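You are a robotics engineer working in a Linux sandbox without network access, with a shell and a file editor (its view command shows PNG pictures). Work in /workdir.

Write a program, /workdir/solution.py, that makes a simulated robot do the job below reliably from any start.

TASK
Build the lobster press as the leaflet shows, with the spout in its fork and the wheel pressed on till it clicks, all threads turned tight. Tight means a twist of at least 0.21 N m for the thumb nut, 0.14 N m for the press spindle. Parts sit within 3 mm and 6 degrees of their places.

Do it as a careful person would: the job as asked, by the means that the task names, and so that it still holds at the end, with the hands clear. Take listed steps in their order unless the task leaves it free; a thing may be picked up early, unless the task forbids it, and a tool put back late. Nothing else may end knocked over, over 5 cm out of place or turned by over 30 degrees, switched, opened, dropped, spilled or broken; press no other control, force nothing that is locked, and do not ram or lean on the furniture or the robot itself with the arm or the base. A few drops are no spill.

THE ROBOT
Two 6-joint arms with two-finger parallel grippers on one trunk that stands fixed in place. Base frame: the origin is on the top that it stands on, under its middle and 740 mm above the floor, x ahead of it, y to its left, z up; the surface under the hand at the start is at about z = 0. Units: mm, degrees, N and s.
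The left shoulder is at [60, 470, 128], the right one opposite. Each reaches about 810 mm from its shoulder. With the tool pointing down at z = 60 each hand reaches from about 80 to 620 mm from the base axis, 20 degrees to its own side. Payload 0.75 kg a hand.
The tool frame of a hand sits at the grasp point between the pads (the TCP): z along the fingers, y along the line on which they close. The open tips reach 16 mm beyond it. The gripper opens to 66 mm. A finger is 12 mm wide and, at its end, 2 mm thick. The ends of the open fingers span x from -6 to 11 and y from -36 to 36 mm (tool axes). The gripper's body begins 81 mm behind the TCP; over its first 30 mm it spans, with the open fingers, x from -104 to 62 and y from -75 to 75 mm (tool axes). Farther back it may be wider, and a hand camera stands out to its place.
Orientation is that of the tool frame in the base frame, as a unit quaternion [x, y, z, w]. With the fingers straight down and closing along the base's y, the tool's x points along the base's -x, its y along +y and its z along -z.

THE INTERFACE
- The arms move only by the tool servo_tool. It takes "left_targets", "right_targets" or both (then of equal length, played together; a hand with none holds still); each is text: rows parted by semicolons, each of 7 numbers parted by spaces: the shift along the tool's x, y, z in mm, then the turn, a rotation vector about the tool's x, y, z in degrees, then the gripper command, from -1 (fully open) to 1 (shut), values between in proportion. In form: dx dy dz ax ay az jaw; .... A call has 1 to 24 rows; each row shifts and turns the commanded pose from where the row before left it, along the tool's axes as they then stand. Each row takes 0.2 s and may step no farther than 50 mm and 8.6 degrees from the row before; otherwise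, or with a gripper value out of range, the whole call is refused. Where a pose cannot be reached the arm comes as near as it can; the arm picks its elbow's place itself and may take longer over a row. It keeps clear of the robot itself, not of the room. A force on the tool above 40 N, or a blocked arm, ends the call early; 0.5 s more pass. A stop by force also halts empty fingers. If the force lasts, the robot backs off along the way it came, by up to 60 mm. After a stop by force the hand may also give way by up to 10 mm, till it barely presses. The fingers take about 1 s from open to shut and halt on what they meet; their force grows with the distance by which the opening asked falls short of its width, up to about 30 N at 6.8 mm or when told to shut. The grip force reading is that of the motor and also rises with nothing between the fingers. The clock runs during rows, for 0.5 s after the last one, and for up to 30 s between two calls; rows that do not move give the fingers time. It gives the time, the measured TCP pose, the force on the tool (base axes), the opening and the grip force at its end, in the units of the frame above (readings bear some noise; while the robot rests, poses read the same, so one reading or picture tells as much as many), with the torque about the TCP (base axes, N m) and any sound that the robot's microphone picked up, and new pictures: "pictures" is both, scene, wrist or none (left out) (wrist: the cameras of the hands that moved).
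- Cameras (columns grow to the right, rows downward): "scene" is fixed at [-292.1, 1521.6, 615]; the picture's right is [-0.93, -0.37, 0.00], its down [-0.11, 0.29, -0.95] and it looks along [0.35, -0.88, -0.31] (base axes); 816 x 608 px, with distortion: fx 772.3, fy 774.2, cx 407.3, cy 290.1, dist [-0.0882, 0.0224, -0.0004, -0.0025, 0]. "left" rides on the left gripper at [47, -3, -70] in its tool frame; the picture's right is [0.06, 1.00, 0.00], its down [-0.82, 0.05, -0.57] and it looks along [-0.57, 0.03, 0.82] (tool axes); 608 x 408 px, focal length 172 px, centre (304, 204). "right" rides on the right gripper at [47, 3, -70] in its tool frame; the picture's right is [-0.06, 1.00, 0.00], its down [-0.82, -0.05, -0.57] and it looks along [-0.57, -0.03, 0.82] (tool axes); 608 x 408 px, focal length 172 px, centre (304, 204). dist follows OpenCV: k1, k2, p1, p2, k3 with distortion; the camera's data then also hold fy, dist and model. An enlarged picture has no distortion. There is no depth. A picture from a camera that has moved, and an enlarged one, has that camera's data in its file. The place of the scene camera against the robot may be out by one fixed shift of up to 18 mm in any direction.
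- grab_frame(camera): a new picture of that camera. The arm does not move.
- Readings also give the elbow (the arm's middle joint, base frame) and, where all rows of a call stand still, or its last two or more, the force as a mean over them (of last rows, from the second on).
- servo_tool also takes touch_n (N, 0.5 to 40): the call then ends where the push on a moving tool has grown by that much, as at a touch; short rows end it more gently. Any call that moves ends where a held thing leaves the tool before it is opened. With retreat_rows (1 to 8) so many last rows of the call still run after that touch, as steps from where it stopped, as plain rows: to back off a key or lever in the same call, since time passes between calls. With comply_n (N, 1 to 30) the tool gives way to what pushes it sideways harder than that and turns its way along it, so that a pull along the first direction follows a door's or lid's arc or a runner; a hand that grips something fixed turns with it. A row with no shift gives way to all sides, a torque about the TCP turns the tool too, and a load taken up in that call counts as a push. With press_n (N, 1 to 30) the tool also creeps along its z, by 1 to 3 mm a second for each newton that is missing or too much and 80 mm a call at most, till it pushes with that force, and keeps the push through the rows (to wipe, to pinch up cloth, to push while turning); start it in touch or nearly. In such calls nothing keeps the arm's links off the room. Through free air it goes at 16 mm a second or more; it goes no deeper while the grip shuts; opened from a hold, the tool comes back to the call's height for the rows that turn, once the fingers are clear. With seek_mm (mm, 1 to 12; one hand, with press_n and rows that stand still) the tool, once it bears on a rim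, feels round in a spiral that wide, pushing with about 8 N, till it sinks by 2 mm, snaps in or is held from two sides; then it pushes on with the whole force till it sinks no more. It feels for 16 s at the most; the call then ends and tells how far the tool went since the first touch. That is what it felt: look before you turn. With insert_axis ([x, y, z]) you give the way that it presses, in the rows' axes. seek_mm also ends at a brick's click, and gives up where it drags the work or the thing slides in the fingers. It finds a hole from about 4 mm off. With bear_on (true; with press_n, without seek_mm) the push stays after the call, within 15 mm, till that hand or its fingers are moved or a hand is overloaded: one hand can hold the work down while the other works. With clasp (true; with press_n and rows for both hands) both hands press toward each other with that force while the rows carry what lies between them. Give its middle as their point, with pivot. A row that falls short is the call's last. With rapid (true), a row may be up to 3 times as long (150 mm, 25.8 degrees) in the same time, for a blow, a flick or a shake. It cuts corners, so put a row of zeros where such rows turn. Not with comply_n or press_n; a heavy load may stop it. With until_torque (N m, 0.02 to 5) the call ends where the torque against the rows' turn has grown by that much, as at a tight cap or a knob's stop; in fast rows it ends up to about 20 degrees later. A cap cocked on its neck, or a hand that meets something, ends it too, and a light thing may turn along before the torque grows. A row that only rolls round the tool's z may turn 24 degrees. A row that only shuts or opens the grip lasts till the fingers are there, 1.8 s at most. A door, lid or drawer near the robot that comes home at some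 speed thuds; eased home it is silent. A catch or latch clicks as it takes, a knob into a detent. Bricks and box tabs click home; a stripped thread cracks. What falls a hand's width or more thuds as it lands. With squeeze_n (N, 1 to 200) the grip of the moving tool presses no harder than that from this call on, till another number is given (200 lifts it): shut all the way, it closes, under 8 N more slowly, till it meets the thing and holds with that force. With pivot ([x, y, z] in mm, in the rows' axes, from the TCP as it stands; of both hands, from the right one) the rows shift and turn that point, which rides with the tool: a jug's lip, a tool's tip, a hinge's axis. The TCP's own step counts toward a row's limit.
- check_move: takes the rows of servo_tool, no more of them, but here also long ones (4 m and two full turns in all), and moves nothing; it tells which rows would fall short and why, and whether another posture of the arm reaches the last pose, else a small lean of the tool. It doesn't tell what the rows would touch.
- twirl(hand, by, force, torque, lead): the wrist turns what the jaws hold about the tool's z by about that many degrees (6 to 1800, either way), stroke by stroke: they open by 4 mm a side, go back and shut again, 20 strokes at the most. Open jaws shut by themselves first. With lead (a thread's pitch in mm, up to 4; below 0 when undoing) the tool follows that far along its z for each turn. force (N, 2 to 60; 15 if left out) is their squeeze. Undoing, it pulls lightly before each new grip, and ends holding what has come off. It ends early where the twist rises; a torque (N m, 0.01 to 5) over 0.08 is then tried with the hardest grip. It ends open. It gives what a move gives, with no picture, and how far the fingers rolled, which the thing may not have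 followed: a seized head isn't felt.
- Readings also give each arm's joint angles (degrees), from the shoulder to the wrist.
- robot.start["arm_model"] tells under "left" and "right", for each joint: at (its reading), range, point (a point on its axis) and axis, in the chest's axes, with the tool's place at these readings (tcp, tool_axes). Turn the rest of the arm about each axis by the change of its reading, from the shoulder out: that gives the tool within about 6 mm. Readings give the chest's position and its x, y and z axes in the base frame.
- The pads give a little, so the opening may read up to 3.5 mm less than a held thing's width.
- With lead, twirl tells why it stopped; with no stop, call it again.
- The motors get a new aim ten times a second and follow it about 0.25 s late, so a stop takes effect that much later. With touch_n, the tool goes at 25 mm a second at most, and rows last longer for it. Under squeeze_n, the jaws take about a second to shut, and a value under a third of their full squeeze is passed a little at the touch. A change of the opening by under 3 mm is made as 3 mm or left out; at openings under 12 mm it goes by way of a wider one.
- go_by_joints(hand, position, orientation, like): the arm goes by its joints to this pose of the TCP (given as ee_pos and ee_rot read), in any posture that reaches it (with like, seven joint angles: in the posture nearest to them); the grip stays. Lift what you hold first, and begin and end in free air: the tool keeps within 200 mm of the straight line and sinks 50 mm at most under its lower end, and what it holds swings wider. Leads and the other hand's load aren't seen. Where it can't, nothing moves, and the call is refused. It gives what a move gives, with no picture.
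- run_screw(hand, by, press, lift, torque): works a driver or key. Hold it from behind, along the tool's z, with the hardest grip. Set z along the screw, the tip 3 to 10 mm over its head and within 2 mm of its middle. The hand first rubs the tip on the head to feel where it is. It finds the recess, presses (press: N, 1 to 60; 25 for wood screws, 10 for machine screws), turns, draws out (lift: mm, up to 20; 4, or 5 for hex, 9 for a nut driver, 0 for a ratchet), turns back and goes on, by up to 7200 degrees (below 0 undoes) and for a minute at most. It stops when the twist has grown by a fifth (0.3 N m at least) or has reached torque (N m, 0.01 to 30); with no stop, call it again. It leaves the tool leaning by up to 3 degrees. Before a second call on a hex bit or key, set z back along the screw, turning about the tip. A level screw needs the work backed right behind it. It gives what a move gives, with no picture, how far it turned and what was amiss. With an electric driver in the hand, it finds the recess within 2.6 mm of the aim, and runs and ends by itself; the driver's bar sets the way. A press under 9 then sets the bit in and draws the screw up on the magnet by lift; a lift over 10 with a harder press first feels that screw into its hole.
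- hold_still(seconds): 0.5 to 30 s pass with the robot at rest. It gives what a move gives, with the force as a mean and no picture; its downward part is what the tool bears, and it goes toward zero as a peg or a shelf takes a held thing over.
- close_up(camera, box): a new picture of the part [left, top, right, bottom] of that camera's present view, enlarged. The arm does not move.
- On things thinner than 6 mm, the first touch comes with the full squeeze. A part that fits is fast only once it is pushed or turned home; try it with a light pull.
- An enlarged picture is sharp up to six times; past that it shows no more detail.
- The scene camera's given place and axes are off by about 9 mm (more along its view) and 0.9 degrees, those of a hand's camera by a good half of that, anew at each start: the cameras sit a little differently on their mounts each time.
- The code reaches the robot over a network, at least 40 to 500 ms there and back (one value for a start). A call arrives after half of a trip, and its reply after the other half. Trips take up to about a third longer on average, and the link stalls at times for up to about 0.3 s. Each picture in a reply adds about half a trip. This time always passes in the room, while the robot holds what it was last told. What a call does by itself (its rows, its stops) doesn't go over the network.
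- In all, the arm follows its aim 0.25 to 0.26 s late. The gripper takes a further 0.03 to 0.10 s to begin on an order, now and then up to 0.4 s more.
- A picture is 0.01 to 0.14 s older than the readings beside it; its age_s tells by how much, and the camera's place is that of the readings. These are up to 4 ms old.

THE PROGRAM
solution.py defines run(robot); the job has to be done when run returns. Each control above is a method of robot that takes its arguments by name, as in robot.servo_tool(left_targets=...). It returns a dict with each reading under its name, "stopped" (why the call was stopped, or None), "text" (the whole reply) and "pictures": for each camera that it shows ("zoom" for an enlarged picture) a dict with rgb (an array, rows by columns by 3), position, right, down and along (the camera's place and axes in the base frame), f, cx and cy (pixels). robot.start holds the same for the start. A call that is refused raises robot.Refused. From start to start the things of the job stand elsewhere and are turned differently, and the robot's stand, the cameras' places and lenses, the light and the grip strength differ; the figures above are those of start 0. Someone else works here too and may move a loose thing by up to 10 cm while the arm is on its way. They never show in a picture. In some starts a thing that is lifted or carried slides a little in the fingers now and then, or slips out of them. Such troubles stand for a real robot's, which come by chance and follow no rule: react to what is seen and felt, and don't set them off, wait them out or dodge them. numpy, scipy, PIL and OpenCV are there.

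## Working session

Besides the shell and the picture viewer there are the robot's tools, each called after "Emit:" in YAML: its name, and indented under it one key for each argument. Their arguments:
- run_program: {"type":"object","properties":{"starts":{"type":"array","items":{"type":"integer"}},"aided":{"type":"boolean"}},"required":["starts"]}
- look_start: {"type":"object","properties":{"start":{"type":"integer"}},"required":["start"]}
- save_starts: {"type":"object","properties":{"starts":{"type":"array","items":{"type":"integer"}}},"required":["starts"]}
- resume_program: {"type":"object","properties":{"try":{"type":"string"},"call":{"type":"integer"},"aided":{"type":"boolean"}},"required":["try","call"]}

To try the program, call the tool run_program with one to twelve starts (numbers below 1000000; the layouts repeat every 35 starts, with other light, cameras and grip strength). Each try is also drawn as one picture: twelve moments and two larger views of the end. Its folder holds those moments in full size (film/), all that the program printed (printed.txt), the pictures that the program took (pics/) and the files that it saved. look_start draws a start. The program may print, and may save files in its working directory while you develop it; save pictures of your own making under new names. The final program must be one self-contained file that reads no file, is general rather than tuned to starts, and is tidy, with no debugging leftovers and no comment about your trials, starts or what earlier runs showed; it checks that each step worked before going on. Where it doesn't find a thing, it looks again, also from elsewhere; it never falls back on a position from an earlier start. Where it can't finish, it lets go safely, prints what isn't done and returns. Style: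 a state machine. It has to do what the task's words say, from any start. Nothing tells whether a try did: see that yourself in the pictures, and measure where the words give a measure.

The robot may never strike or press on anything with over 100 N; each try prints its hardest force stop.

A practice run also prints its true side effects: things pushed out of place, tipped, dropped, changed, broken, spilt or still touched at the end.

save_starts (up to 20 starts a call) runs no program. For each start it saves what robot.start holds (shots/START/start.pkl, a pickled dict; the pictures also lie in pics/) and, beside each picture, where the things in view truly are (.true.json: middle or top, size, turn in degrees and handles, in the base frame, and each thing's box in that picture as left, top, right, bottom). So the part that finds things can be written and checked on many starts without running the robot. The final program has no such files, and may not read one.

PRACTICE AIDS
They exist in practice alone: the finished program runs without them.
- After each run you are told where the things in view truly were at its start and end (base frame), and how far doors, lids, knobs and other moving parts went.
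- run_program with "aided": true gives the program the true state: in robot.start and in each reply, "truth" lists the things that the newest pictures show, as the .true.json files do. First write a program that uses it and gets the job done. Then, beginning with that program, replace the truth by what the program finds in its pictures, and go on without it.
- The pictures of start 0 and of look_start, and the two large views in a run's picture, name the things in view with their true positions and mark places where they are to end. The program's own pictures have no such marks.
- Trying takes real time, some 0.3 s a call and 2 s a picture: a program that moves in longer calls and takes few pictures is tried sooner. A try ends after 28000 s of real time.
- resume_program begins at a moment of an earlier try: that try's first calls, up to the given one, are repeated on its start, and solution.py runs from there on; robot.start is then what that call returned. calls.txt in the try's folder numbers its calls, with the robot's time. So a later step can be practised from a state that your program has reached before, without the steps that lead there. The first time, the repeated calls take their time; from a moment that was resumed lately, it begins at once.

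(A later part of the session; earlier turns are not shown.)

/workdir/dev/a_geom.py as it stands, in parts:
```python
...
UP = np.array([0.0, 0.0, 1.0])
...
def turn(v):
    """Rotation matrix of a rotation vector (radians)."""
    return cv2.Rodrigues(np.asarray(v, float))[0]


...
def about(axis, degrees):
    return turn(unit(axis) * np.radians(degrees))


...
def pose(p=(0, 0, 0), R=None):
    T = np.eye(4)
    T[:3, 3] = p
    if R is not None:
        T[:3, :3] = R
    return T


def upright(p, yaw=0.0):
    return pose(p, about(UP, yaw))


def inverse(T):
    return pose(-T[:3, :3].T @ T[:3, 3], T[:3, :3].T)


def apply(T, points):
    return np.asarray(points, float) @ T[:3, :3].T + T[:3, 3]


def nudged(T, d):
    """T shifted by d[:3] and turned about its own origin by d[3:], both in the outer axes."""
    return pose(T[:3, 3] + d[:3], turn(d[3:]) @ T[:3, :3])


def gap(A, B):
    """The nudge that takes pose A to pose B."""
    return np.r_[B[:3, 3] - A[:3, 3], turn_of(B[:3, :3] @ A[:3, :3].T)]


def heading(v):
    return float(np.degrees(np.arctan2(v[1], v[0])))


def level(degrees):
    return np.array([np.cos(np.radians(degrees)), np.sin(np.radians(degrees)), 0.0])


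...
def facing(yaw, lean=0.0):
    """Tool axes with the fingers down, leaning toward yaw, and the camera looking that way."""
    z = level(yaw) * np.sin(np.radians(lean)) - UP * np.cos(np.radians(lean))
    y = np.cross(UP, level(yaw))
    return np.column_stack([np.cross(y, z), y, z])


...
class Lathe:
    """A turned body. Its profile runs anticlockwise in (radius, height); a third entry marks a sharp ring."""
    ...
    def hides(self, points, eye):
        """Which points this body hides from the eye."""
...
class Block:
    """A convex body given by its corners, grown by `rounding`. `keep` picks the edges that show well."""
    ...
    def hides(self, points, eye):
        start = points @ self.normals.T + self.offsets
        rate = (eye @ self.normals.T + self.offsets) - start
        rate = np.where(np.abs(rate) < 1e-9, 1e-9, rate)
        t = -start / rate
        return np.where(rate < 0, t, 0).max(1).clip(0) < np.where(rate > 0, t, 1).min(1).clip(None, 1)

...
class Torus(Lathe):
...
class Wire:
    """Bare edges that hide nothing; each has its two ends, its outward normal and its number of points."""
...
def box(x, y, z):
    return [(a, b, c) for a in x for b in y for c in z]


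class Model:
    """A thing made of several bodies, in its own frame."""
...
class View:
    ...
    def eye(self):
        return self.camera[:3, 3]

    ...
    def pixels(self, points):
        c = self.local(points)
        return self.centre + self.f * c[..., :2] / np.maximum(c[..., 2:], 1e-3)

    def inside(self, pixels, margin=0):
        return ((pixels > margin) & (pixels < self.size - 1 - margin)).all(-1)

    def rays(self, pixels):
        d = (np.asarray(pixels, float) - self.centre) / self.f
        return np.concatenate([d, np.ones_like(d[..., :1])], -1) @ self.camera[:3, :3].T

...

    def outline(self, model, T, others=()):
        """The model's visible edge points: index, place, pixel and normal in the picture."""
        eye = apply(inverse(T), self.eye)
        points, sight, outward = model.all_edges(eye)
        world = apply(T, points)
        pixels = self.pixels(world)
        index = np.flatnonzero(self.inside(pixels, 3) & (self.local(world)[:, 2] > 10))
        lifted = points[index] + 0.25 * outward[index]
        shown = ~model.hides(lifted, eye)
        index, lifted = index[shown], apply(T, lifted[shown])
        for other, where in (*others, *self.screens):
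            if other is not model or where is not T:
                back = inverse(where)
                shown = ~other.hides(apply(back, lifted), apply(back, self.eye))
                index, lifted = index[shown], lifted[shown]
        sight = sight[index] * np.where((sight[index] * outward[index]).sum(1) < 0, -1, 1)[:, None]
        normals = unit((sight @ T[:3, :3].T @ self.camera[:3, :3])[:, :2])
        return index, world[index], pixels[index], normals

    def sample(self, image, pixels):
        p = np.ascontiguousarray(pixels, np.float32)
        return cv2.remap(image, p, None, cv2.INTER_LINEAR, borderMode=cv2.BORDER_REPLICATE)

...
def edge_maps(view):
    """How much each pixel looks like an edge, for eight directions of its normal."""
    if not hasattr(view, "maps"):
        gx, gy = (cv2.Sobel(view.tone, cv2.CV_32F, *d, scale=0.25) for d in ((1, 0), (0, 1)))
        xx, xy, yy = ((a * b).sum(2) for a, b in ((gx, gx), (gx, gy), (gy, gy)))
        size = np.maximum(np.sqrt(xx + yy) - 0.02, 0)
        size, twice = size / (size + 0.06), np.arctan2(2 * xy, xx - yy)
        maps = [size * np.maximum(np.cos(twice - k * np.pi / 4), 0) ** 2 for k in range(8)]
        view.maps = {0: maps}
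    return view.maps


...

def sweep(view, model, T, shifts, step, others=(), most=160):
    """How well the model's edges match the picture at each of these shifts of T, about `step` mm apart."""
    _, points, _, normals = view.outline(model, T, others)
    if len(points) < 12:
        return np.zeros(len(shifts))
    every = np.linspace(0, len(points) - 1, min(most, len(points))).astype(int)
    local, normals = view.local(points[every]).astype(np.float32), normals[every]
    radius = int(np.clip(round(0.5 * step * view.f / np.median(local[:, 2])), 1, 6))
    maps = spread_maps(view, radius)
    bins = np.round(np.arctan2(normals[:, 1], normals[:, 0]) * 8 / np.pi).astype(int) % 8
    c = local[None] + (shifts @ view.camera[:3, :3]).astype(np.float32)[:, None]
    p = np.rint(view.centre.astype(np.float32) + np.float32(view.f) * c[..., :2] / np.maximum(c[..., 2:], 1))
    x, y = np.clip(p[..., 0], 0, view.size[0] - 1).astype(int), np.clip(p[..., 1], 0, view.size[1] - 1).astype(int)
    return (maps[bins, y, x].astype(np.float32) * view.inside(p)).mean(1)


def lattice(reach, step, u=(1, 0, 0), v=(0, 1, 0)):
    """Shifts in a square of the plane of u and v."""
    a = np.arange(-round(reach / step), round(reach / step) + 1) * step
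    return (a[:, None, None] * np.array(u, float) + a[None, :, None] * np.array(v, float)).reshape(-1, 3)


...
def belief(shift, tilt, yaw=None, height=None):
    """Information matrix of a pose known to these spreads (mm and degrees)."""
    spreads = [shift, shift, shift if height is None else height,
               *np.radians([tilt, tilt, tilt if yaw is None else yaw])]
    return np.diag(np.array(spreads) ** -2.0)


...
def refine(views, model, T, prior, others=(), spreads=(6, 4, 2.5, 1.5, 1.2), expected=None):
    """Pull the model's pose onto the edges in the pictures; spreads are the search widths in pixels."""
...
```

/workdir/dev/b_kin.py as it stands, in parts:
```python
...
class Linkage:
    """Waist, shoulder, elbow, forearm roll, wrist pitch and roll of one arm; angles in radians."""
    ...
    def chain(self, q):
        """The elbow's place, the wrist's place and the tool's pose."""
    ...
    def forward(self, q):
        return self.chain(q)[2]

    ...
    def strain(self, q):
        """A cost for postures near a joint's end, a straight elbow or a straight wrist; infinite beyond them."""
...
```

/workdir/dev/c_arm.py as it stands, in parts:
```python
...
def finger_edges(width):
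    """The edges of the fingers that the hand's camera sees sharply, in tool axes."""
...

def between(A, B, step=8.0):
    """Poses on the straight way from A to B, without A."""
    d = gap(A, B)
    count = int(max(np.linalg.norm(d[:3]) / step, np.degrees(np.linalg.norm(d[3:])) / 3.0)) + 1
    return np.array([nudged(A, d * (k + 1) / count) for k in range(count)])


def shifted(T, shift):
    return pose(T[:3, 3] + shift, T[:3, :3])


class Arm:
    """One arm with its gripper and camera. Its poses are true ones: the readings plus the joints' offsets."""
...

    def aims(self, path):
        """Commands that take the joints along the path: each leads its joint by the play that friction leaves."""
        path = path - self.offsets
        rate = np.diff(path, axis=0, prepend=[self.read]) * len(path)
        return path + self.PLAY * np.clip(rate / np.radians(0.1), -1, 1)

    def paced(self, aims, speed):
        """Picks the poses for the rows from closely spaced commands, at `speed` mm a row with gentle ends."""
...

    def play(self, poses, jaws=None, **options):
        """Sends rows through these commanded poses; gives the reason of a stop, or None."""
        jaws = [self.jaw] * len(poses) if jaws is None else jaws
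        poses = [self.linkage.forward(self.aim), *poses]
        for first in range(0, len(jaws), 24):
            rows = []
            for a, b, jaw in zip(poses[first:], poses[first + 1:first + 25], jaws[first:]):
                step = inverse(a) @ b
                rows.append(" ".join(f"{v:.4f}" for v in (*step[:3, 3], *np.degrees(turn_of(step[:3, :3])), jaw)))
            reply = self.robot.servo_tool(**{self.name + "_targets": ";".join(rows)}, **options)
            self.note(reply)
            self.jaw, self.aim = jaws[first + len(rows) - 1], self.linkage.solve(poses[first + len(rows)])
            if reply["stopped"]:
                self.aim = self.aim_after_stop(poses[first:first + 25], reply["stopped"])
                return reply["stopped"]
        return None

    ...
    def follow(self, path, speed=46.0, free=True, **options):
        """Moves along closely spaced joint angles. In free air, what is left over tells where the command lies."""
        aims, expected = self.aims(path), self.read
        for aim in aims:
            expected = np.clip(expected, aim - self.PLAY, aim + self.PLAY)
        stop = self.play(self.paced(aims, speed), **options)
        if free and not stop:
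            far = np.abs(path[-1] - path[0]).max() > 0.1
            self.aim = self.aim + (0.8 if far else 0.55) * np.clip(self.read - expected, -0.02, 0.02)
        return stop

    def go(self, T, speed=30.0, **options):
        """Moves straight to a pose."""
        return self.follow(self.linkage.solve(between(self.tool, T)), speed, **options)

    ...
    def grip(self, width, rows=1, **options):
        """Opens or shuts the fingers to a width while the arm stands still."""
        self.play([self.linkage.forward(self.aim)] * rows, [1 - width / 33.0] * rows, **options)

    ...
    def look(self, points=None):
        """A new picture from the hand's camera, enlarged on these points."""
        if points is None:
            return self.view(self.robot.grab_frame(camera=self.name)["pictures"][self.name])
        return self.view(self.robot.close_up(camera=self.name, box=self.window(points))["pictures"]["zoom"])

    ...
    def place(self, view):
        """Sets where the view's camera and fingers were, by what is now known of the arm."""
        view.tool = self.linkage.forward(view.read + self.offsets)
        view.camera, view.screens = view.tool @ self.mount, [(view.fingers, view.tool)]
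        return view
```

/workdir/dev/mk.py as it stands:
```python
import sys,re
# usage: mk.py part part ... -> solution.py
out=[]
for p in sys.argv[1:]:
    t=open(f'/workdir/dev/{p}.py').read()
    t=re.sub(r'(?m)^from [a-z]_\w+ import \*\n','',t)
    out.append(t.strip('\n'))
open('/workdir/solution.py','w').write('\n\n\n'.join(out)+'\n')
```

```bash
cd /workdir && python3 - <<'E'
t=open('/workdir/dev/a_geom.py').read()
t=t.replace('''    def sample(self, image, pixels):''','''    def covered(self, things, shrink=4):
        """A mask of the pixels at which these posed models are in the way."""
        u, v = np.meshgrid(*(np.arange(0.5 * shrink, n, shrink) - 0.5 for n in self.size))
        far = self.eye + 1500 * self.rays(np.c_[u.ravel(), v.ravel()])
        mask = np.zeros(len(far), bool)
        for model, T in things:
            mask |= model.hides(apply(inverse(T), far), apply(inverse(T), self.eye))
        mask = cv2.dilate(mask.reshape(u.shape).astype(np.uint8), np.ones((3, 3), np.uint8))
        return cv2.resize(mask, tuple(self.size), interpolation=cv2.INTER_NEAREST) > 0

    def sample(self, image, pixels):''')
t=t.replace('''        view.maps = {0: maps}
''','''        view.clear = ~view.covered(view.screens)
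        view.maps = {0: [m * view.clear for m in maps]}
''')
t=t.replace('''    return (maps[bins, y, x].astype(np.float32) * view.inside(p)).mean(1)
''','''    seen = view.inside(p) & view.clear[y, x]
    return (maps[bins, y, x].astype(np.float32) * seen).sum(1) / np.maximum(seen.sum(1), 0.7 * len(every))
''')
t=t.replace('''def sweep(view, model, T, shifts, step, others=(), most=160):''','''def sweep(view, model, T, shifts, step, most=120):''')
t=t.replace('''    _, points, _, normals = view.outline(model, T, others)
    if len(points) < 12:
        return np.zeros(len(shifts))
''','''    _, points, _, normals = view.outline(model, T, whole=True)
    if len(points) < 12:
        return np.zeros(len(shifts))
''')
t=t.replace('''    def outline(self, model, T, others=()):
        """The model's visible edge points: index, place, pixel and normal in the picture."""''','''    def outline(self, model, T, others=(), whole=False):
        """The model's visible edge points: index, place, pixel and normal; `whole` ignores the frame and fingers."""''')
t=t.replace("index = np.flatnonzero(self.inside(pixels, 3) & (self.local(world)[:, 2] > 10))","index = np.flatnonzero((whole | self.inside(pixels, 3)) & (self.local(world)[:, 2] > 10))")
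t=t.replace("for other, where in (*others, *self.screens):","for other, where in () if whole else (*others, *self.screens):")
t+='''

def search(view, model, poses, shifts, step, prior, others=(), keep=3):
    """Tries each pose at each shift, refines the likeliest few and gives the fit that holds best."""
    scores = [sweep(view, model, T, shifts, step) for T in poses]
    fits = []
    for k in np.argsort([-s.max() for s in scores])[:keep]:
        T = pose(poses[k][:3, 3] + shifts[scores[k].argmax()], poses[k][:3, :3])
        width = np.clip(step * view.f / max(view.local(T[:3, 3])[2], 30), 3, 12)
        fits.append(refine([view], model, T, prior, others, np.geomspace(width, 1.2, 6)))
    return max(fits, key=lambda fit: fit.share * min(fit.count, 0.6 * max(f.count for f in fits)))
'''
open('/workdir/dev/a_geom.py','w').write(t)
E
cat > dev/d_parts.py <<'E'
from c_arm import *


# ------------------------------------------------------------------ the parts

SHARP = True
PLATE_TOP, ROD_SPAN, ROD_TOP = 20.0, 85.0, 184.0
TRAY_FLOOR = 4.0


class Solid:
    """Something to keep clear of: a box with three half sizes, or a drum with a radius and a half height."""

    def __init__(self, centre, half, R=None):
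        self.frame, self.half = pose(centre, R), np.array(half, float)
        self.back = inverse(self.frame)

    def distance(self, points):
        p = np.abs(apply(self.back, points))
        if len(self.half) == 2:
            p = np.stack([np.hypot(p[..., 0], p[..., 1]), p[..., 2]], -1)
        out = p - self.half
        return np.linalg.norm(np.maximum(out, 0), axis=-1) + np.minimum(out.max(-1), 0)

    def skin(self):
        axes = [np.linspace(-h, h, int(h / 10) + 2) for h in self.half]
        if len(axes) == 3:
            return apply(self.frame, box(*axes))
        ring = [self.half[0] * level(a) for a in np.linspace(0, 360, int(self.half[0] / 4) + 5, endpoint=False)]
        return apply(self.frame, [p + z * UP for p in ring for z in axes[1]])


def drum(radius, low, high, x=0.0, y=0.0):
    return Solid((x, y, (low + high) / 2), (radius, (high - low) / 2))


def cuboid(x, y, z):
    ranges = np.array([x, y, z], float)
    return Solid(ranges.mean(1), np.abs(ranges[:, 1] - ranges[:, 0]) / 2)


class Kind:
    """A kind of thing: how it looks and what room it takes."""

    def __init__(self, name, shapes, solids):
        self.name, self.model, self.solids = name, Model(*shapes), solids
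        self.skin = np.vstack([s.skin() for s in solids])
        self.middle = (self.skin.min(0) + self.skin.max(0)) / 2
        self.size = np.linalg.norm(self.skin - self.middle, axis=1).max()


def gable(frame, length, thickness, shoulder, height, ridge):
    """A lug with a chamfered top."""
    corners = box((-thickness, thickness), (-length, length), (0, shoulder))
    return Block(corners + box((-ridge, ridge), (1.7 - length, length - 1.7), (height,)), frame, step=3)


def base_kind():
    plate = Block(box((-106.5, 106.5), (-62.5, 62.5), (4, PLATE_TOP - 3)), step=6, margin=3, rounding=3)
    lugs = [gable(upright(level(a) * 50.8 + UP * PLATE_TOP, a), 8, 3.65, 7, 10.3, 2) for a in (45, 135, 218, -38)]
    fork = [gable(pose((x, -56, PLATE_TOP)), 6, 3, 17, 20, 1.3) for x in (-10.5, 10.5)]
    rod = [(3.9, PLATE_TOP, SHARP), (3.9, 170, SHARP), (3.9, ROD_TOP - 2.4), (2.9, ROD_TOP, SHARP), (0, ROD_TOP)]
    ends = (-ROD_SPAN, ROD_SPAN)
    solids = [cuboid((-110, 110), (-66, 66), (0, PLATE_TOP)), drum(56, 0, 31), cuboid((-14, 14), (-62, -50), (0, 40))]
    return Kind("base", [plate, *lugs, *fork, *(Lathe(rod, pose((x, 0, 0))) for x in ends)],
                solids + [drum(4, 0, ROD_TOP, x) for x in ends])


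def pot_kind():
    body = Lathe([(0, 0), (46, 0, SHARP), (46, 62, SHARP), (43.1, 62, SHARP), (43.1, 3), (0, 3)])
    handle = Block(box((-3.7, 3.7), (44, 71), (44.8, 57.6)), margin=1, step=2.5, rounding=2)
    spout = Lathe([(5.7, 46), (5.7, 68), (0, 68)], pose((0, 0, 16), about((1, 0, 0), 90)))
    return Kind("pot", [body, handle, spout],
                [drum(46, 0, 62), cuboid((-6, 6), (46, 73), (43, 60)), cuboid((-6, 6), (-84, -46), (6, 22))])


def basket_kind():
    body = Lathe([(0, 0), (41.5, 0, SHARP), (41.5, 84, SHARP), (38.3, 84, SHARP), (38.3, 50), (0, 50)])
    return Kind("basket", [body], [drum(41.5, 0, 84)])


def plunger_kind():
    body = Lathe([(0, 0), (37, 0, SHARP), (37, 4, SHARP), (11, 8, SHARP), (11, 41.6, SHARP), (0, 41.6)])
    return Kind("plunger", [body], [drum(37, 0, 7), drum(11, 0, 42)])


def column_kind():
    foot = [(4.4, 1.6, SHARP), (6, 0, SHARP), (12.5, 0, SHARP), (12.5, 8, SHARP), (8.5, 11), (10.8, 16), (8.7, 21),
            (9.6, 44)]
    head = [(p[0], 135 - p[1], *p[2:]) for p in foot[::-1]]
    return Kind("column", [Lathe(foot + [(9.9, 67.5)] + head + [foot[0][:2]])], [drum(12.5, 0, 135)])


def yoke_kind():
    def boss(x, radius, height, bore, mouth):
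        return Lathe([(bore, 1.5), (mouth, 0, SHARP), (radius, 0, SHARP), (radius, height, SHARP),
                      (mouth, height, SHARP), (bore, height - 1.5, SHARP), (bore, 1.5)], pose((x, 0, 0)), step=3)

    ends = (-ROD_SPAN, ROD_SPAN)
    bars = [Block(box((15 * s, 76 * s), (-8.5, 8.5), (0.8, 13.4)), margin=3, keep=lambda a: abs(a[0]) > 0.5)
            for s in (-1, 1)]
    return Kind("yoke", [boss(0, 19.8, 22, 6.4, 8), *(boss(x, 14, 14, 4.5, 6) for x in ends), *bars],
                [drum(19.8, 0, 22), cuboid(ends, (-8.5, 8.5), (0, 14)), *(drum(14, 0, 14, x) for x in ends)])


def nut_kind():
    dome = [(11.6 * np.cos(a), 14 + 14 * np.sin(a)) for a in np.radians(np.arange(10, 91, 10))]
    body = Lathe([(0, 0), (13.6, 0, SHARP), (13.6, 14, SHARP), (11.6, 14, SHARP), *dome], step=2.5)
    return Kind("nut", [body], [drum(14, 0, 14), drum(11, 14, 28)])


def spindle_kind():
    body = Lathe([(0, 0), (4, 0, SHARP), (5, 1), (5, 36), (5.8, 37), (5.8, 47.5), (14, 47.5, SHARP), (15, 48.5),
                  (15, 66), (14, 67, SHARP), (3.7, 67), (3.7, 79), (2.7, 80, SHARP), (0, 80)], step=2.5)
    return Kind("spindle", [body], [drum(6, 0, 48), drum(15, 47.5, 67), drum(4, 67, 80)])


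def wheel_kind():
    hub = Lathe([(0, 0), (11.8, 0, SHARP), (11.8, 28.5), (11, 29.3, SHARP), (0, 29.3)], step=3)
    spokes = [Lathe([(2.6, 11.8), (2.6, 36)], pose((0, 0, 15), about(UP, a) @ about((0, 1, 0), 90)))
              for a in range(0, 360, 60)]
    return Kind("wheel", [hub, Torus(40, 4, 15), *spokes], [drum(12, 0, 30), drum(44, 11, 19)])


BASE, POT, BASKET, PLUNGER, COLUMN = base_kind(), pot_kind(), basket_kind(), plunger_kind(), column_kind()
YOKE, NUT, SPINDLE, WHEEL = yoke_kind(), nut_kind(), spindle_kind(), wheel_kind()


class Thing:
    """A thing in the room, at its pose."""

    def __init__(self, kind, T):
        self.kind, self.T = kind, T

    @property
    def middle(self):
        return apply(self.T, self.kind.middle)

    @property
    def skin(self):
        return apply(self.T, self.kind.skin)

    def distance(self, points):
        local = apply(inverse(self.T), points)
        return np.min([solid.distance(local) for solid in self.kind.solids], axis=0)
E
cat > dev/e_room.py <<'E'
from d_parts import *


# ------------------------------------------------------------------ keeping clear

class Trouble(Exception):
    """A step cannot go on as planned."""


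def hand_balls(width):
    """Balls (x, y, z, radius in tool axes) that together hold the hand."""
    finger = [(14, (1, 4, 7), 1.7), (9, (0, 4, 7.5), 2.3), (2, (-2.5, 3, 8.5), 3.4), (-7, (-4, 3, 9), 5),
              (-19, (-7, 2, 10), 6.8), (-33, (-10, 2, 13), 8.5), (-50, (-14, 3, 20), 11), (-68, (-14, 2, 18), 12)]
    balls = [(x, side * (width / 2 + 0.1 * (16 - z) + r - 0.4), z, r)
             for side in (-1, 1) for z, xs, r in finger for x in xs]
    balls += [(x, y, -95, 19) for x in (-14, 14) for y in (-60, -36, -12, 12, 36, 60)]
    balls += [(x, 0, -116, 29) for x in (-78, -50)] + [(-93, y, z, 14) for y in (-14, 14) for z in (-103, -129)]
    balls += [(51, 0, -73, 14), (38, 0, -80, 14)] + [(0, 0, z, 42) for z in (-135, -168, -200)]
    return np.array(balls)


class Room:
    """The things on the counter, and ways for the arms among them."""

    def __init__(self):
        self.things = []

    def clearance(self, arm, joints, width=None, skip=(), load=None):
        """For each posture, how far the hand, the forearm and a load (points in tool axes) stay from everything."""
        elbow, wrist, tool = arm.linkage.chain(joints)
        balls = hand_balls(arm.width if width is None else width)
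        if load is not None:
            balls = np.vstack([balls, np.c_[load, np.zeros(len(load))]])
        points = balls[:, :3] @ np.swapaxes(tool[:, :3, :3], 1, 2) + tool[:, None, :3, 3]
        forearm = wrist[:, None] + np.linspace(0.15, 1, 6)[:, None] * (elbow - wrist)[:, None]
        points, radii = np.concatenate([points, forearm], 1), np.r_[balls[:, 3], np.full(6, 38.0)]
        room = points[..., 2] - radii
        for thing in self.things:
            if thing not in skip:
                near = np.linalg.norm(points - thing.middle, axis=-1) - radii < thing.kind.size + 40
                if near.any():
                    distance = thing.distance(points[near]) - np.broadcast_to(radii, near.shape)[near]
                    room[near] = np.minimum(room[near], distance)
        return np.minimum(room.min(1), 40)

    def way(self, arm, T):
        """Joint angles for a way to this pose: up, across and down, as low as keeps well clear."""
        linkage, ends = arm.linkage, (arm.tool, T)
        skip, load = ((arm.load.thing,), apply(arm.load.T, arm.load.thing.kind.skin)) if arm.load else ((), None)
        wanted = min(24.0, *(self.clearance(arm, linkage.solve(np.array(ends)), None, skip, load) - 1.5))
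        best = (-np.inf, None)
        for height in np.arange(min(E[2, 3] for E in ends), 440, 35):
            up, down = (linkage.solve(between(E, raised(linkage, E, height))) for E in ends)
            count = int(np.abs(down[-1] - up[-1]).max() / 0.02) + 2
            path = np.vstack([up, np.linspace(up[-1], down[-1], count), down[::-1], linkage.solve(T)])
            clear = self.clearance(arm, path[::2], None, skip, load).min()
            if np.abs(np.diff(path, axis=0)).max() < 0.5:
                best = max(best, (clear, path), key=lambda option: option[0])
            if best[0] >= wanted:
                break
        if best[0] < min(wanted, 5.0):
            raise Trouble(f"the {arm.name} arm finds no clear way")
        return best[1]

    def travel(self, arm, T, speed=46.0):
        stop = arm.follow(self.way(arm, T), speed)
        if stop:
            raise Trouble(f"the {arm.name} arm was stopped on its way: {stop}")

    def vantage(self, arm, point, distance, yaw=0.0, lean=10.0, roll=0.0):
        """A free pose, as like the given one as can be, from which the camera sees the point beyond the fingers.

        The yaw counts from the line between the arm's shoulder and the point.
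        """
        outward = heading(point - arm.linkage.shoulder)
        options = [(y, t, r, d) for y in (0, -20, 20, -45, 45) for t in (0, 10, -10, 22, 35, 50)
                   for r in (0, -30, 30) for d in (0, 40, 90)]
        axes = np.array([facing(outward + yaw + y, lean + t) @ about(UP, roll + r) for y, t, r, _ in options])
        poses = np.array([pose(point - R @ (arm.mount[:3, 3] + UP * (distance + option[3])), R)
                          for R, option in zip(axes, options)])
        joints = arm.linkage.solve(poses)
        cost = arm.linkage.strain(joints) + (np.abs(options) / [60, 30, 90, 80]).sum(1)
        for k in np.argsort(cost)[:np.isfinite(cost).sum()]:
            if self.clearance(arm, joints[k:k + 1])[0] > 30:
                return poses[k]
        return None


def raised(linkage, T, height):
    """The pose lifted to at least this height, and drawn toward the shoulder as far as the reach asks."""
    rise = max(height - T[2, 3], 0.0)
    wrist = T[:3, 3] - linkage.hand * T[:3, 2] - linkage.shoulder
    reach = max(0.96 * (linkage.upper + linkage.fore), np.linalg.norm(wrist))
    beyond = np.hypot(*wrist[:2]) - np.sqrt(max(reach ** 2 - (wrist[2] + rise) ** 2, 150.0 ** 2))
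    return shifted(T, UP * rise - level(heading(wrist)) * max(beyond, 0.0))
E
cat > dev/f_calib.py <<'E'
from e_room import *


# ------------------------------------------------------------------ calibration

def brass(tone):
    """How yellow these logarithmic colours are."""
    return np.minimum(tone[..., 0], tone[..., 1] + 0.15) - tone[..., 2]


def rotated(R, information, pull):
    """Information and pull about a nudge, in other axes."""
    both = np.kron(np.eye(2), R)
    return both @ information @ both.T, both @ pull


class Calibration:
    """Finds the joints' offsets and the cameras' mounts from pictures of the fingers and of the press base."""

    OFFSETS = np.radians([1.5, 0.8, 0.8, 2.0, 2.0, 2.0])

    def __init__(self, arms, base):
        self.arms, self.base, self.views, self.mounts = arms, base, [], {}

    def find_mount(self, arm, view):
        """Sets the camera's mount by where the fingers show in its picture."""
        view.camera, view.screens = arm.told_mount, []
        shifts = np.array(box(*[np.arange(-18, 18.1, 2)] * 3))
        model = finger_edges(arm.width)
        start = pose(shifts[sweep(view, model, np.eye(4), shifts, 2).argmax()])
        fit = refine([view], model, start, belief(6, 0.5), expected=np.eye(4))
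        if fit.share < 0.5:
            raise Trouble(f"the {arm.name} camera does not show the fingers")
        arm.mount = inverse(fit.T) @ arm.told_mount
        self.mounts[arm] = inverse(fit.T), 0.3 * fit.information + belief(6, 0.5)

    def add(self, view, reach, yaws):
        """Looks for the base in a new view, so far round its supposed place; tells whether it showed."""
        poses = [self.base.T @ upright((0, 0, 0), yaw) for yaw in yaws]
        step = 4 if reach < 60 else 8
        fit = search(view, BASE.model, poses, lattice(reach, step), step, belief(12, 3), keep=3 if reach < 60 else 6)
        if fit.share < 0.5 or fit.count < 100:
            return False
        prongs = np.array([(x, -56, 38) for x in (-10.5, 10.5)])
        turned = fit.T @ upright((0, 0, 0), 180)
        shine = [brass(view.sample(view.tone, view.pixels(apply(T, prongs))[None])).mean() for T in (fit.T, turned)]
        if reach >= 60 and shine[1] > shine[0]:
            fit = refine([view], BASE.model, turned, belief(12, 3), spreads=(3, 2, 1.5, 1.2))
        if not self.views:
            self.base.T = upright(fit.T[:3, 3] * [1, 1, 0], heading(fit.T[:3, 0]))
        self.record(view, fit)
        self.views.append(view)
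        self.solve()
        return True

    def record(self, view, fit):
        """Keeps the base's pose before the camera, and how sure it is, given the camera's own small jitter."""
        view.base = inverse(view.camera) @ fit.T
        information, pull = rotated(view.camera[:3, :3].T, 0.25 * fit.information, 0.25 * fit.pull)
        arm = np.eye(6)
        arm[:3, 3:] = np.cross(view.base[:3, 3], np.eye(3))
        damping = np.linalg.inv(np.eye(6) + information @ arm @ np.linalg.inv(belief(0.3, 0.06)) @ arm.T)
        view.information, view.pull, view.share = damping @ information, damping @ pull, fit.share

    def polish(self):
        """Measures all views again from the present solution."""
        for spreads in ((4, 2.5, 1.5, 1.2), (2, 1.2)):
            for view in self.views:
                self.record(view, refine([view], BASE.model, self.base.T, belief(3, 0.7), spreads=spreads))
            self.solve()

    def solve(self):
        for _ in range(4):
            size = 12 * len(self.arms) + 3
            H, g = np.diag(np.full(size, 1e-6)), np.zeros(size)
            for i, arm in enumerate(self.arms):
                joints, mount = slice(12 * i, 12 * i + 6), slice(12 * i + 6, 12 * i + 12)
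                found, information = self.mounts[arm]
                H[joints, joints] += np.diag(self.OFFSETS ** -2)
                g[joints] -= arm.offsets * self.OFFSETS ** -2
                H[mount, mount] += information
                g[mount] += information @ gap(arm.mount @ inverse(arm.told_mount), found)
            for view in self.views:
                i = self.arms.index(view.arm)
                columns = np.r_[12 * i:12 * i + 12, size - 3:size]
                miss = self.miss(view, np.zeros(15))
                J = np.column_stack([self.miss(view, d) - miss for d in 1e-5 * np.eye(15)]) / 1e-5
                H[np.ix_(columns, columns)] += J.T @ view.information @ J
                g[columns] += J.T @ (view.pull - view.information @ miss)
            d = np.linalg.solve(H, g)
            for i, arm in enumerate(self.arms):
                arm.offsets, arm.mount, base = self.changed(arm, np.r_[d[12 * i:12 * i + 12], d[-3:]])
            self.base.T = base
        for view in self.views:
            view.arm.place(view)

    def changed(self, arm, d):
        mount = nudged(arm.mount @ inverse(arm.told_mount), d[6:12]) @ arm.told_mount
        return arm.offsets + d[:6], mount, nudged(self.base.T, np.r_[d[12:14], 0, 0, 0, d[14]])

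    def miss(self, view, d):
        offsets, mount, base = self.changed(view.arm, d)
        return gap(view.base, inverse(view.arm.linkage.forward(view.read + offsets) @ mount) @ base)
E
cat > dev/rec.py <<'E'
import pickle, time, sys, traceback
np.set_printoptions(precision=2, suppress=True, linewidth=200)
LOG=open('dev.txt','w') if __name__!='x' else None
def say(*a): print(*a,file=LOG); LOG.flush()
class Rec:
    def __init__(s,robot):
        s.tag=''; s.r=robot; s.start=robot.start; s.Refused=robot.Refused; s.n=0; s.t=0; s.f=open('log.pkl','wb'); s.put('start',{},robot.start)
    def put(s,n,k,r):
        d={k:v for k,v in r.items() if k!='pictures'}; s.t=r.get('time',s.t)
        d['pictures']={c:{a:(b if a!='rgb' else cv2.imencode('.png',np.asarray(b))[1].tobytes()) for a,b in p.items()} for c,p in r.get('pictures',{}).items()}; d['real']=time.time(); d['tag']=s.tag
        pickle.dump((n,k,d),s.f); s.f.flush()
        if r.get('truth'): s.truth=r['truth']
        if r.get('stopped'): say('   #',s.n,'STOP',r['stopped'][:150])
    def __getattr__(s,n):
        if n.startswith('_') or n=='truth': raise AttributeError(n)
        def f(**k):
            r=getattr(s.r,n)(**k); s.n+=1; s.put(n,k,r); return r
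        return f
E
cat > dev/e5.py <<'E'
def run(robot):
    robot=Rec(robot); room=Room(); arms=[Arm(robot,n) for n in ('left','right')]; L,R=arms
    base=Thing(BASE,upright((300,70,0))); cal=Calibration(arms,base)
    room.things.append(Thing(Kind('wall',[Wire([(np.zeros(3),np.ones(3),UP,1)])],[Solid((610,70,120),(15,330,170),about((0,1,0),30))]),np.eye(4)))
    guard=Thing(Kind('g',[Wire([(np.zeros(3),np.ones(3),UP,1)])],[cuboid((130,480),(-230,430),(0,184))]),np.eye(4)); room.things.append(guard)
    for a in arms:
        cal.find_mount(a,a.view(robot.start['pictures'][a.name])); a.go(shifted(a.tool,UP*max(0,270-a.tool[2,3])))
    rest={a:pose((290,s*300,280),facing(-s*30)) for a,s in zip(arms,(1,-1))}
    room.travel(R,rest[R])
    for a in arms:
        for i,(d,yaw,lean,roll) in enumerate([(400,0,20,0),(330,55,32,-45),(330,-55,32,45),(350,0,50,0),(310,0,12,150),(310,0,20,-100)]):
            p=base.T[:3,3]+UP*40; T=room.vantage(a,p,d,yaw,lean,roll)
            if T is None: say('no vantage',a.name,i); continue
            room.travel(a,T); e=gap(a.tool,T); robot.tag='cal'
            first=not cal.views
            v=a.look(p+np.array(box((-190,190),(-190,190),(0,))) if first else base.skin)
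            t=time.time(); ok=cal.add(v,150 if first else 44,range(0,180,6) if first else range(-8,9,4))
            say(a.name,i,'t',robot.t,'err',e[:3],ok,getattr(v,'share',0),np.degrees(a.offsets),base.T[:3,3],heading(base.T[:3,0]),time.time()-t)
        robot.tag='survey'
        for x in ((290,430) if a is L else (260,400,540)):
            p=np.array([x,310 if a is L else -200,10.]); o=heading(p-a.linkage.shoulder)
            room.travel(a,room.vantage(a,p,350,-o,5,0)); a.look(p+np.array(box((-90,90),(-190,190),(0,))))
        p=np.array([370,310 if a is L else -200,10.]); o=heading(p-a.linkage.shoulder)
        room.travel(a,room.vantage(a,p,380,0,12,(90 if a is L else -90)+o)); a.look()
        room.travel(a,rest[a])
    cal.polish()
    for a in arms: say(a.name,np.degrees(a.offsets),gap(a.told_mount,a.mount)*[1,1,1,57,57,57])
    for v in cal.views: say(v.arm.name,v.share,gap(base.T,v.camera@v.base)*[1,1,1,57,57,57])
    print(base.T[:3,3],heading(base.T[:3,0]))
E
python3 dev/mk.py a_geom b_kin c_arm d_parts e_room f_calib rec e5
cat > dev/fake.py <<'E'
"""kinematic stand-in robot, for catching coding errors: python3 dev/fake.py START"""
import sys,os,pickle,numpy as np
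from scipy.spatial.transform import Rotation as Ro
sys.path.insert(0,'/workdir/dev'); import a_geom as g, b_kin as bk
class Fake:
    class Refused(Exception): pass
    def __init__(s,n):
        s.start=pickle.load(open(f'/workdir/shots/{n}/start.pkl','rb')); s.t=0; s.st=dict(s.start)
        s.k={h:bk.Linkage(s.start['arm_model'][h],np.array([0,0,128.])) for h in('left','right')}; s.T={h:k.forward(k.first) for h,k in s.k.items()}
        cam=lambda p:g.pose(p['position'],np.column_stack([p['right'],p['down'],p['along']]))
        s.m={h:g.inverse(s.T[h])@cam(s.start['pictures'][h]) for h in s.k}; s.q={h:k.first for h,k in s.k.items()}
    def servo_tool(s,**k):
        for h in s.k:
            if h+'_targets' in k:
                rows=k[h+'_targets'].split(';'); assert len(rows)<=24
                for r in rows:
                    v=np.array(r.split(),float); assert np.linalg.norm(v[:3])<=50 and (np.linalg.norm(v[3:6])<=8.6 or (abs(v[3:5]).max()<1e-9 and abs(v[5])<=24)) and abs(v[6])<=1,v
                    s.T[h]=s.T[h]@g.pose(v[:3],g.turn(np.radians(v[3:6]))); s.t+=.2; a=s.k[h].solve(s.T[h]); P=np.radians([0.14, 0.66, 0.44, 0.18, 0.2, 0.24]); s.q[h]=np.clip(s.q[h],a-P,a+P)
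                T=s.k[h].forward(s.q[h]); j=np.zeros(7); j[s.k[h].JOINTS]=np.degrees(s.q[h]*s.k[h].signs)
                s.st.update({h+'_ee_pos':T[:3,3],h+'_ee_rot':Ro.from_matrix(T[:3,:3]).as_quat(),h+'_joint angles':j,h+'_gripper_width':33*(1-v[6])})
        s.t+=.75; return dict(s.st,time=s.t,stopped=None,pictures={})
    def pic(s,h):
        C=s.k[h].forward(s.q[h])@s.m[h]; return dict(s.start['pictures'][h],position=C[:3,3],right=C[:3,0],down=C[:3,1],along=C[:3,2])
    def grab_frame(s,camera): return dict(pictures={camera:s.pic(camera)})
    def close_up(s,camera,box): return dict(pictures={'zoom':s.pic(camera)})
if __name__=='__main__':
    os.makedirs('/tmp/fake',exist_ok=True); os.chdir('/tmp/fake'); sys.path.insert(0,'/workdir'); import solution; solution.run(Fake(int(sys.argv[1]))); print(open('dev.txt').read())
E
time python3 dev/fake.py 0
```

```text
[300.  70.   0.] 0.0
left 0 t 6.400000000000002 err [-0.85 -0.42  4.43] False 0 [0. 0. 0. 0. 0. 0.] [300.  70.   0.] 0.0 0.7514960765838623
left 1 t 9.95 err [-0.23  0.93 -5.23] False 0 [0. 0. 0. 0. 0. 0.] [300.  70.   0.] 0.0 0.82877516746521
left 2 t 16.84999999999998 err [0.93 0.15 0.79] False 0 [0. 0. 0. 0. 0. 0.] [300.  70.   0.] 0.0 0.996863842010498
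left 3 t 20.39999999999997 err [-1.73  1.6   0.52] False 0 [0. 0. 0. 0. 0. 0.] [300.  70.   0.] 0.0 0.9384217262268066
left 4 t 25.149999999999956 err [ 1.46 -3.56 -2.71] False 0 [0. 0. 0. 0. 0. 0.] [300.  70.   0.] 0.0 0.765120267868042
left 5 t 33.04999999999994 err [0.31 2.04 0.88] False 0 [0. 0. 0. 0. 0. 0.] [300.  70.   0.] 0.0 0.7706215381622314
right 0 t 45.20000000000006 err [ 2.24  5.71 -3.37] False 0 [0. 0. 0. 0. 0. 0.] [300.  70.   0.] 0.0 0.7457773685455322
right 1 t 48.7500000000001 err [ 1.67 -1.9  -2.78] False 0 [0. 0. 0. 0. 0. 0.] [300.  70.   0.] 0.0 0.8207495212554932
right 2 t 55.650000000000176 err [-1.91 -0.44  2.35] False 0 [0. 0. 0. 0. 0. 0.] [300.  70.   0.] 0.0 0.826533317565918
right 3 t 59.200000000000216 err [-0.   -2.89  2.04] False 0 [0. 0. 0. 0. 0. 0.] [300.  70.   0.] 0.0 0.8244707584381104
right 4 t 63.95000000000027 err [ 1.74  3.36 -5.25] False 0 [0. 0. 0. 0. 0. 0.] [300.  70.   0.] 0.0 0.7468822002410889
right 5 t 71.85000000000036 err [-1.71  0.06  0.97] False 0 [0. 0. 0. 0. 0. 0.] [300.  70.   0.] 0.0 0.7595624923706055
left [0. 0. 0. 0. 0. 0.] [-1.8   2.35 -0.3   0.02  0.12 -0.57]
right [0. 0. 0. 0. 0. 0.] [ 0.43 -4.17 -0.51  0.75  0.07 -0.06]

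real	0m11.978s
user	0m12.376s
sys	0m0.218s
```

```bash
cd /workdir && python3 - <<'E'
t=open('/workdir/dev/c_arm.py').read()
a=t.index('    def aims(self, path):'); b=t.index('    def play(self')
t=t[:a]+'''    def paced(self, path, speed):
        """Picks joint angles for rows of about `speed` mm, with gentle ends, from a closely spaced path."""
        path = np.vstack([self.joints, path])
        poses = self.linkage.forward(path)
        steps = np.array([gap(a, b) for a, b in zip(poses, poses[1:])])
        cost = np.maximum(np.linalg.norm(steps[:, :3], axis=1) / speed,
                          np.degrees(np.linalg.norm(steps[:, 3:], axis=1)) / 8.0)
        rows = np.r_[0, np.cumsum(cost + 1e-6)]
        ease = [0.5] if rows[-1] > 1.5 else []
        lengths = np.r_[ease, np.ones(int(np.ceil(rows[-1] - 2 * sum(ease)))), ease]
        at = np.cumsum(lengths) / lengths.sum() * rows[-1]
        return np.column_stack([np.interp(at, rows, joint) for joint in path.T])

    def aims(self, path):
        """Commands that take the joints along the path: each leads its joint by the play that friction leaves."""
        path, lead, aims = path - self.offsets, np.zeros(6), []
        for q, step in zip(path, np.diff(path, axis=0, prepend=[self.read])):
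            rate = np.clip(step * len(path) / np.radians(0.1), -1, 1)
            lead = rate + 0.6 * lead * (1 - np.abs(rate))
            aims.append(q + self.PLAY * lead)
        return np.array(aims)

'''+t[b:]
t=t.replace('''    def play(self, poses, jaws=None, **options):
        """Sends rows through these commanded poses; gives the reason of a stop, or None."""
        jaws = [self.jaw] * len(poses) if jaws is None else jaws
        poses = [self.linkage.forward(self.aim), *poses]
''','''    def play(self, aims, jaws=None, **options):
        """Sends rows through these commanded joint angles; gives the reason of a stop, or None."""
        targets = zip(self.linkage.forward(aims), [self.jaw] * len(aims) if jaws is None else jaws)
        poses, jaws = [self.linkage.forward(self.aim)], []
        for T, jaw in targets:
            way = between(poses[-1], T, 49.5, 8.5)
            poses, jaws = poses + list(way), jaws + [jaw] * len(way)
''')
t=t.replace('''def between(A, B, step=8.0):''','''def between(A, B, step=8.0, degrees=3.0):''').replace("np.linalg.norm(d[3:])) / 3.0)","np.linalg.norm(d[3:])) / degrees)")
t=t.replace("aims, expected = self.aims(path), self.read","aims, expected = self.aims(self.paced(path, speed)), self.read")
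t=t.replace("stop = self.play(self.paced(aims, speed), **options)","stop = self.play(aims, **options)")
t=t.replace("self.play([self.linkage.forward(self.aim)] * rows,","self.play([self.aim] * rows,")
open('/workdir/dev/c_arm.py','w').write(t)
E
python3 dev/mk.py a_geom b_kin c_arm d_parts e_room f_calib rec e5;  python3 dev/fake.py 0 | cut -c1-70 | head -8
```

```text
[300.  70.   0.] 0.0
left 0 t 6.400000000000002 err [-0.04 -0.09 -0.01] False 0 [0. 0. 0. 0
left 1 t 9.95 err [-0.06  0.09  0.26] False 0 [0. 0. 0. 0. 0. 0.] [300
left 2 t 17.04999999999998 err [ 0.14 -0.07  0.08] False 0 [0. 0. 0. 0
left 3 t 20.59999999999997 err [0.   0.11 0.04] False 0 [0. 0. 0. 0. 0
left 4 t 25.549999999999955 err [-0.05 -0.04 -0.02] False 0 [0. 0. 0. 
left 5 t 33.64999999999995 err [-0.    0.    0.01] False 0 [0. 0. 0. 0
right 0 t 45.80000000000007 err [0.   0.   0.11] False 0 [0. 0. 0. 0. 
```

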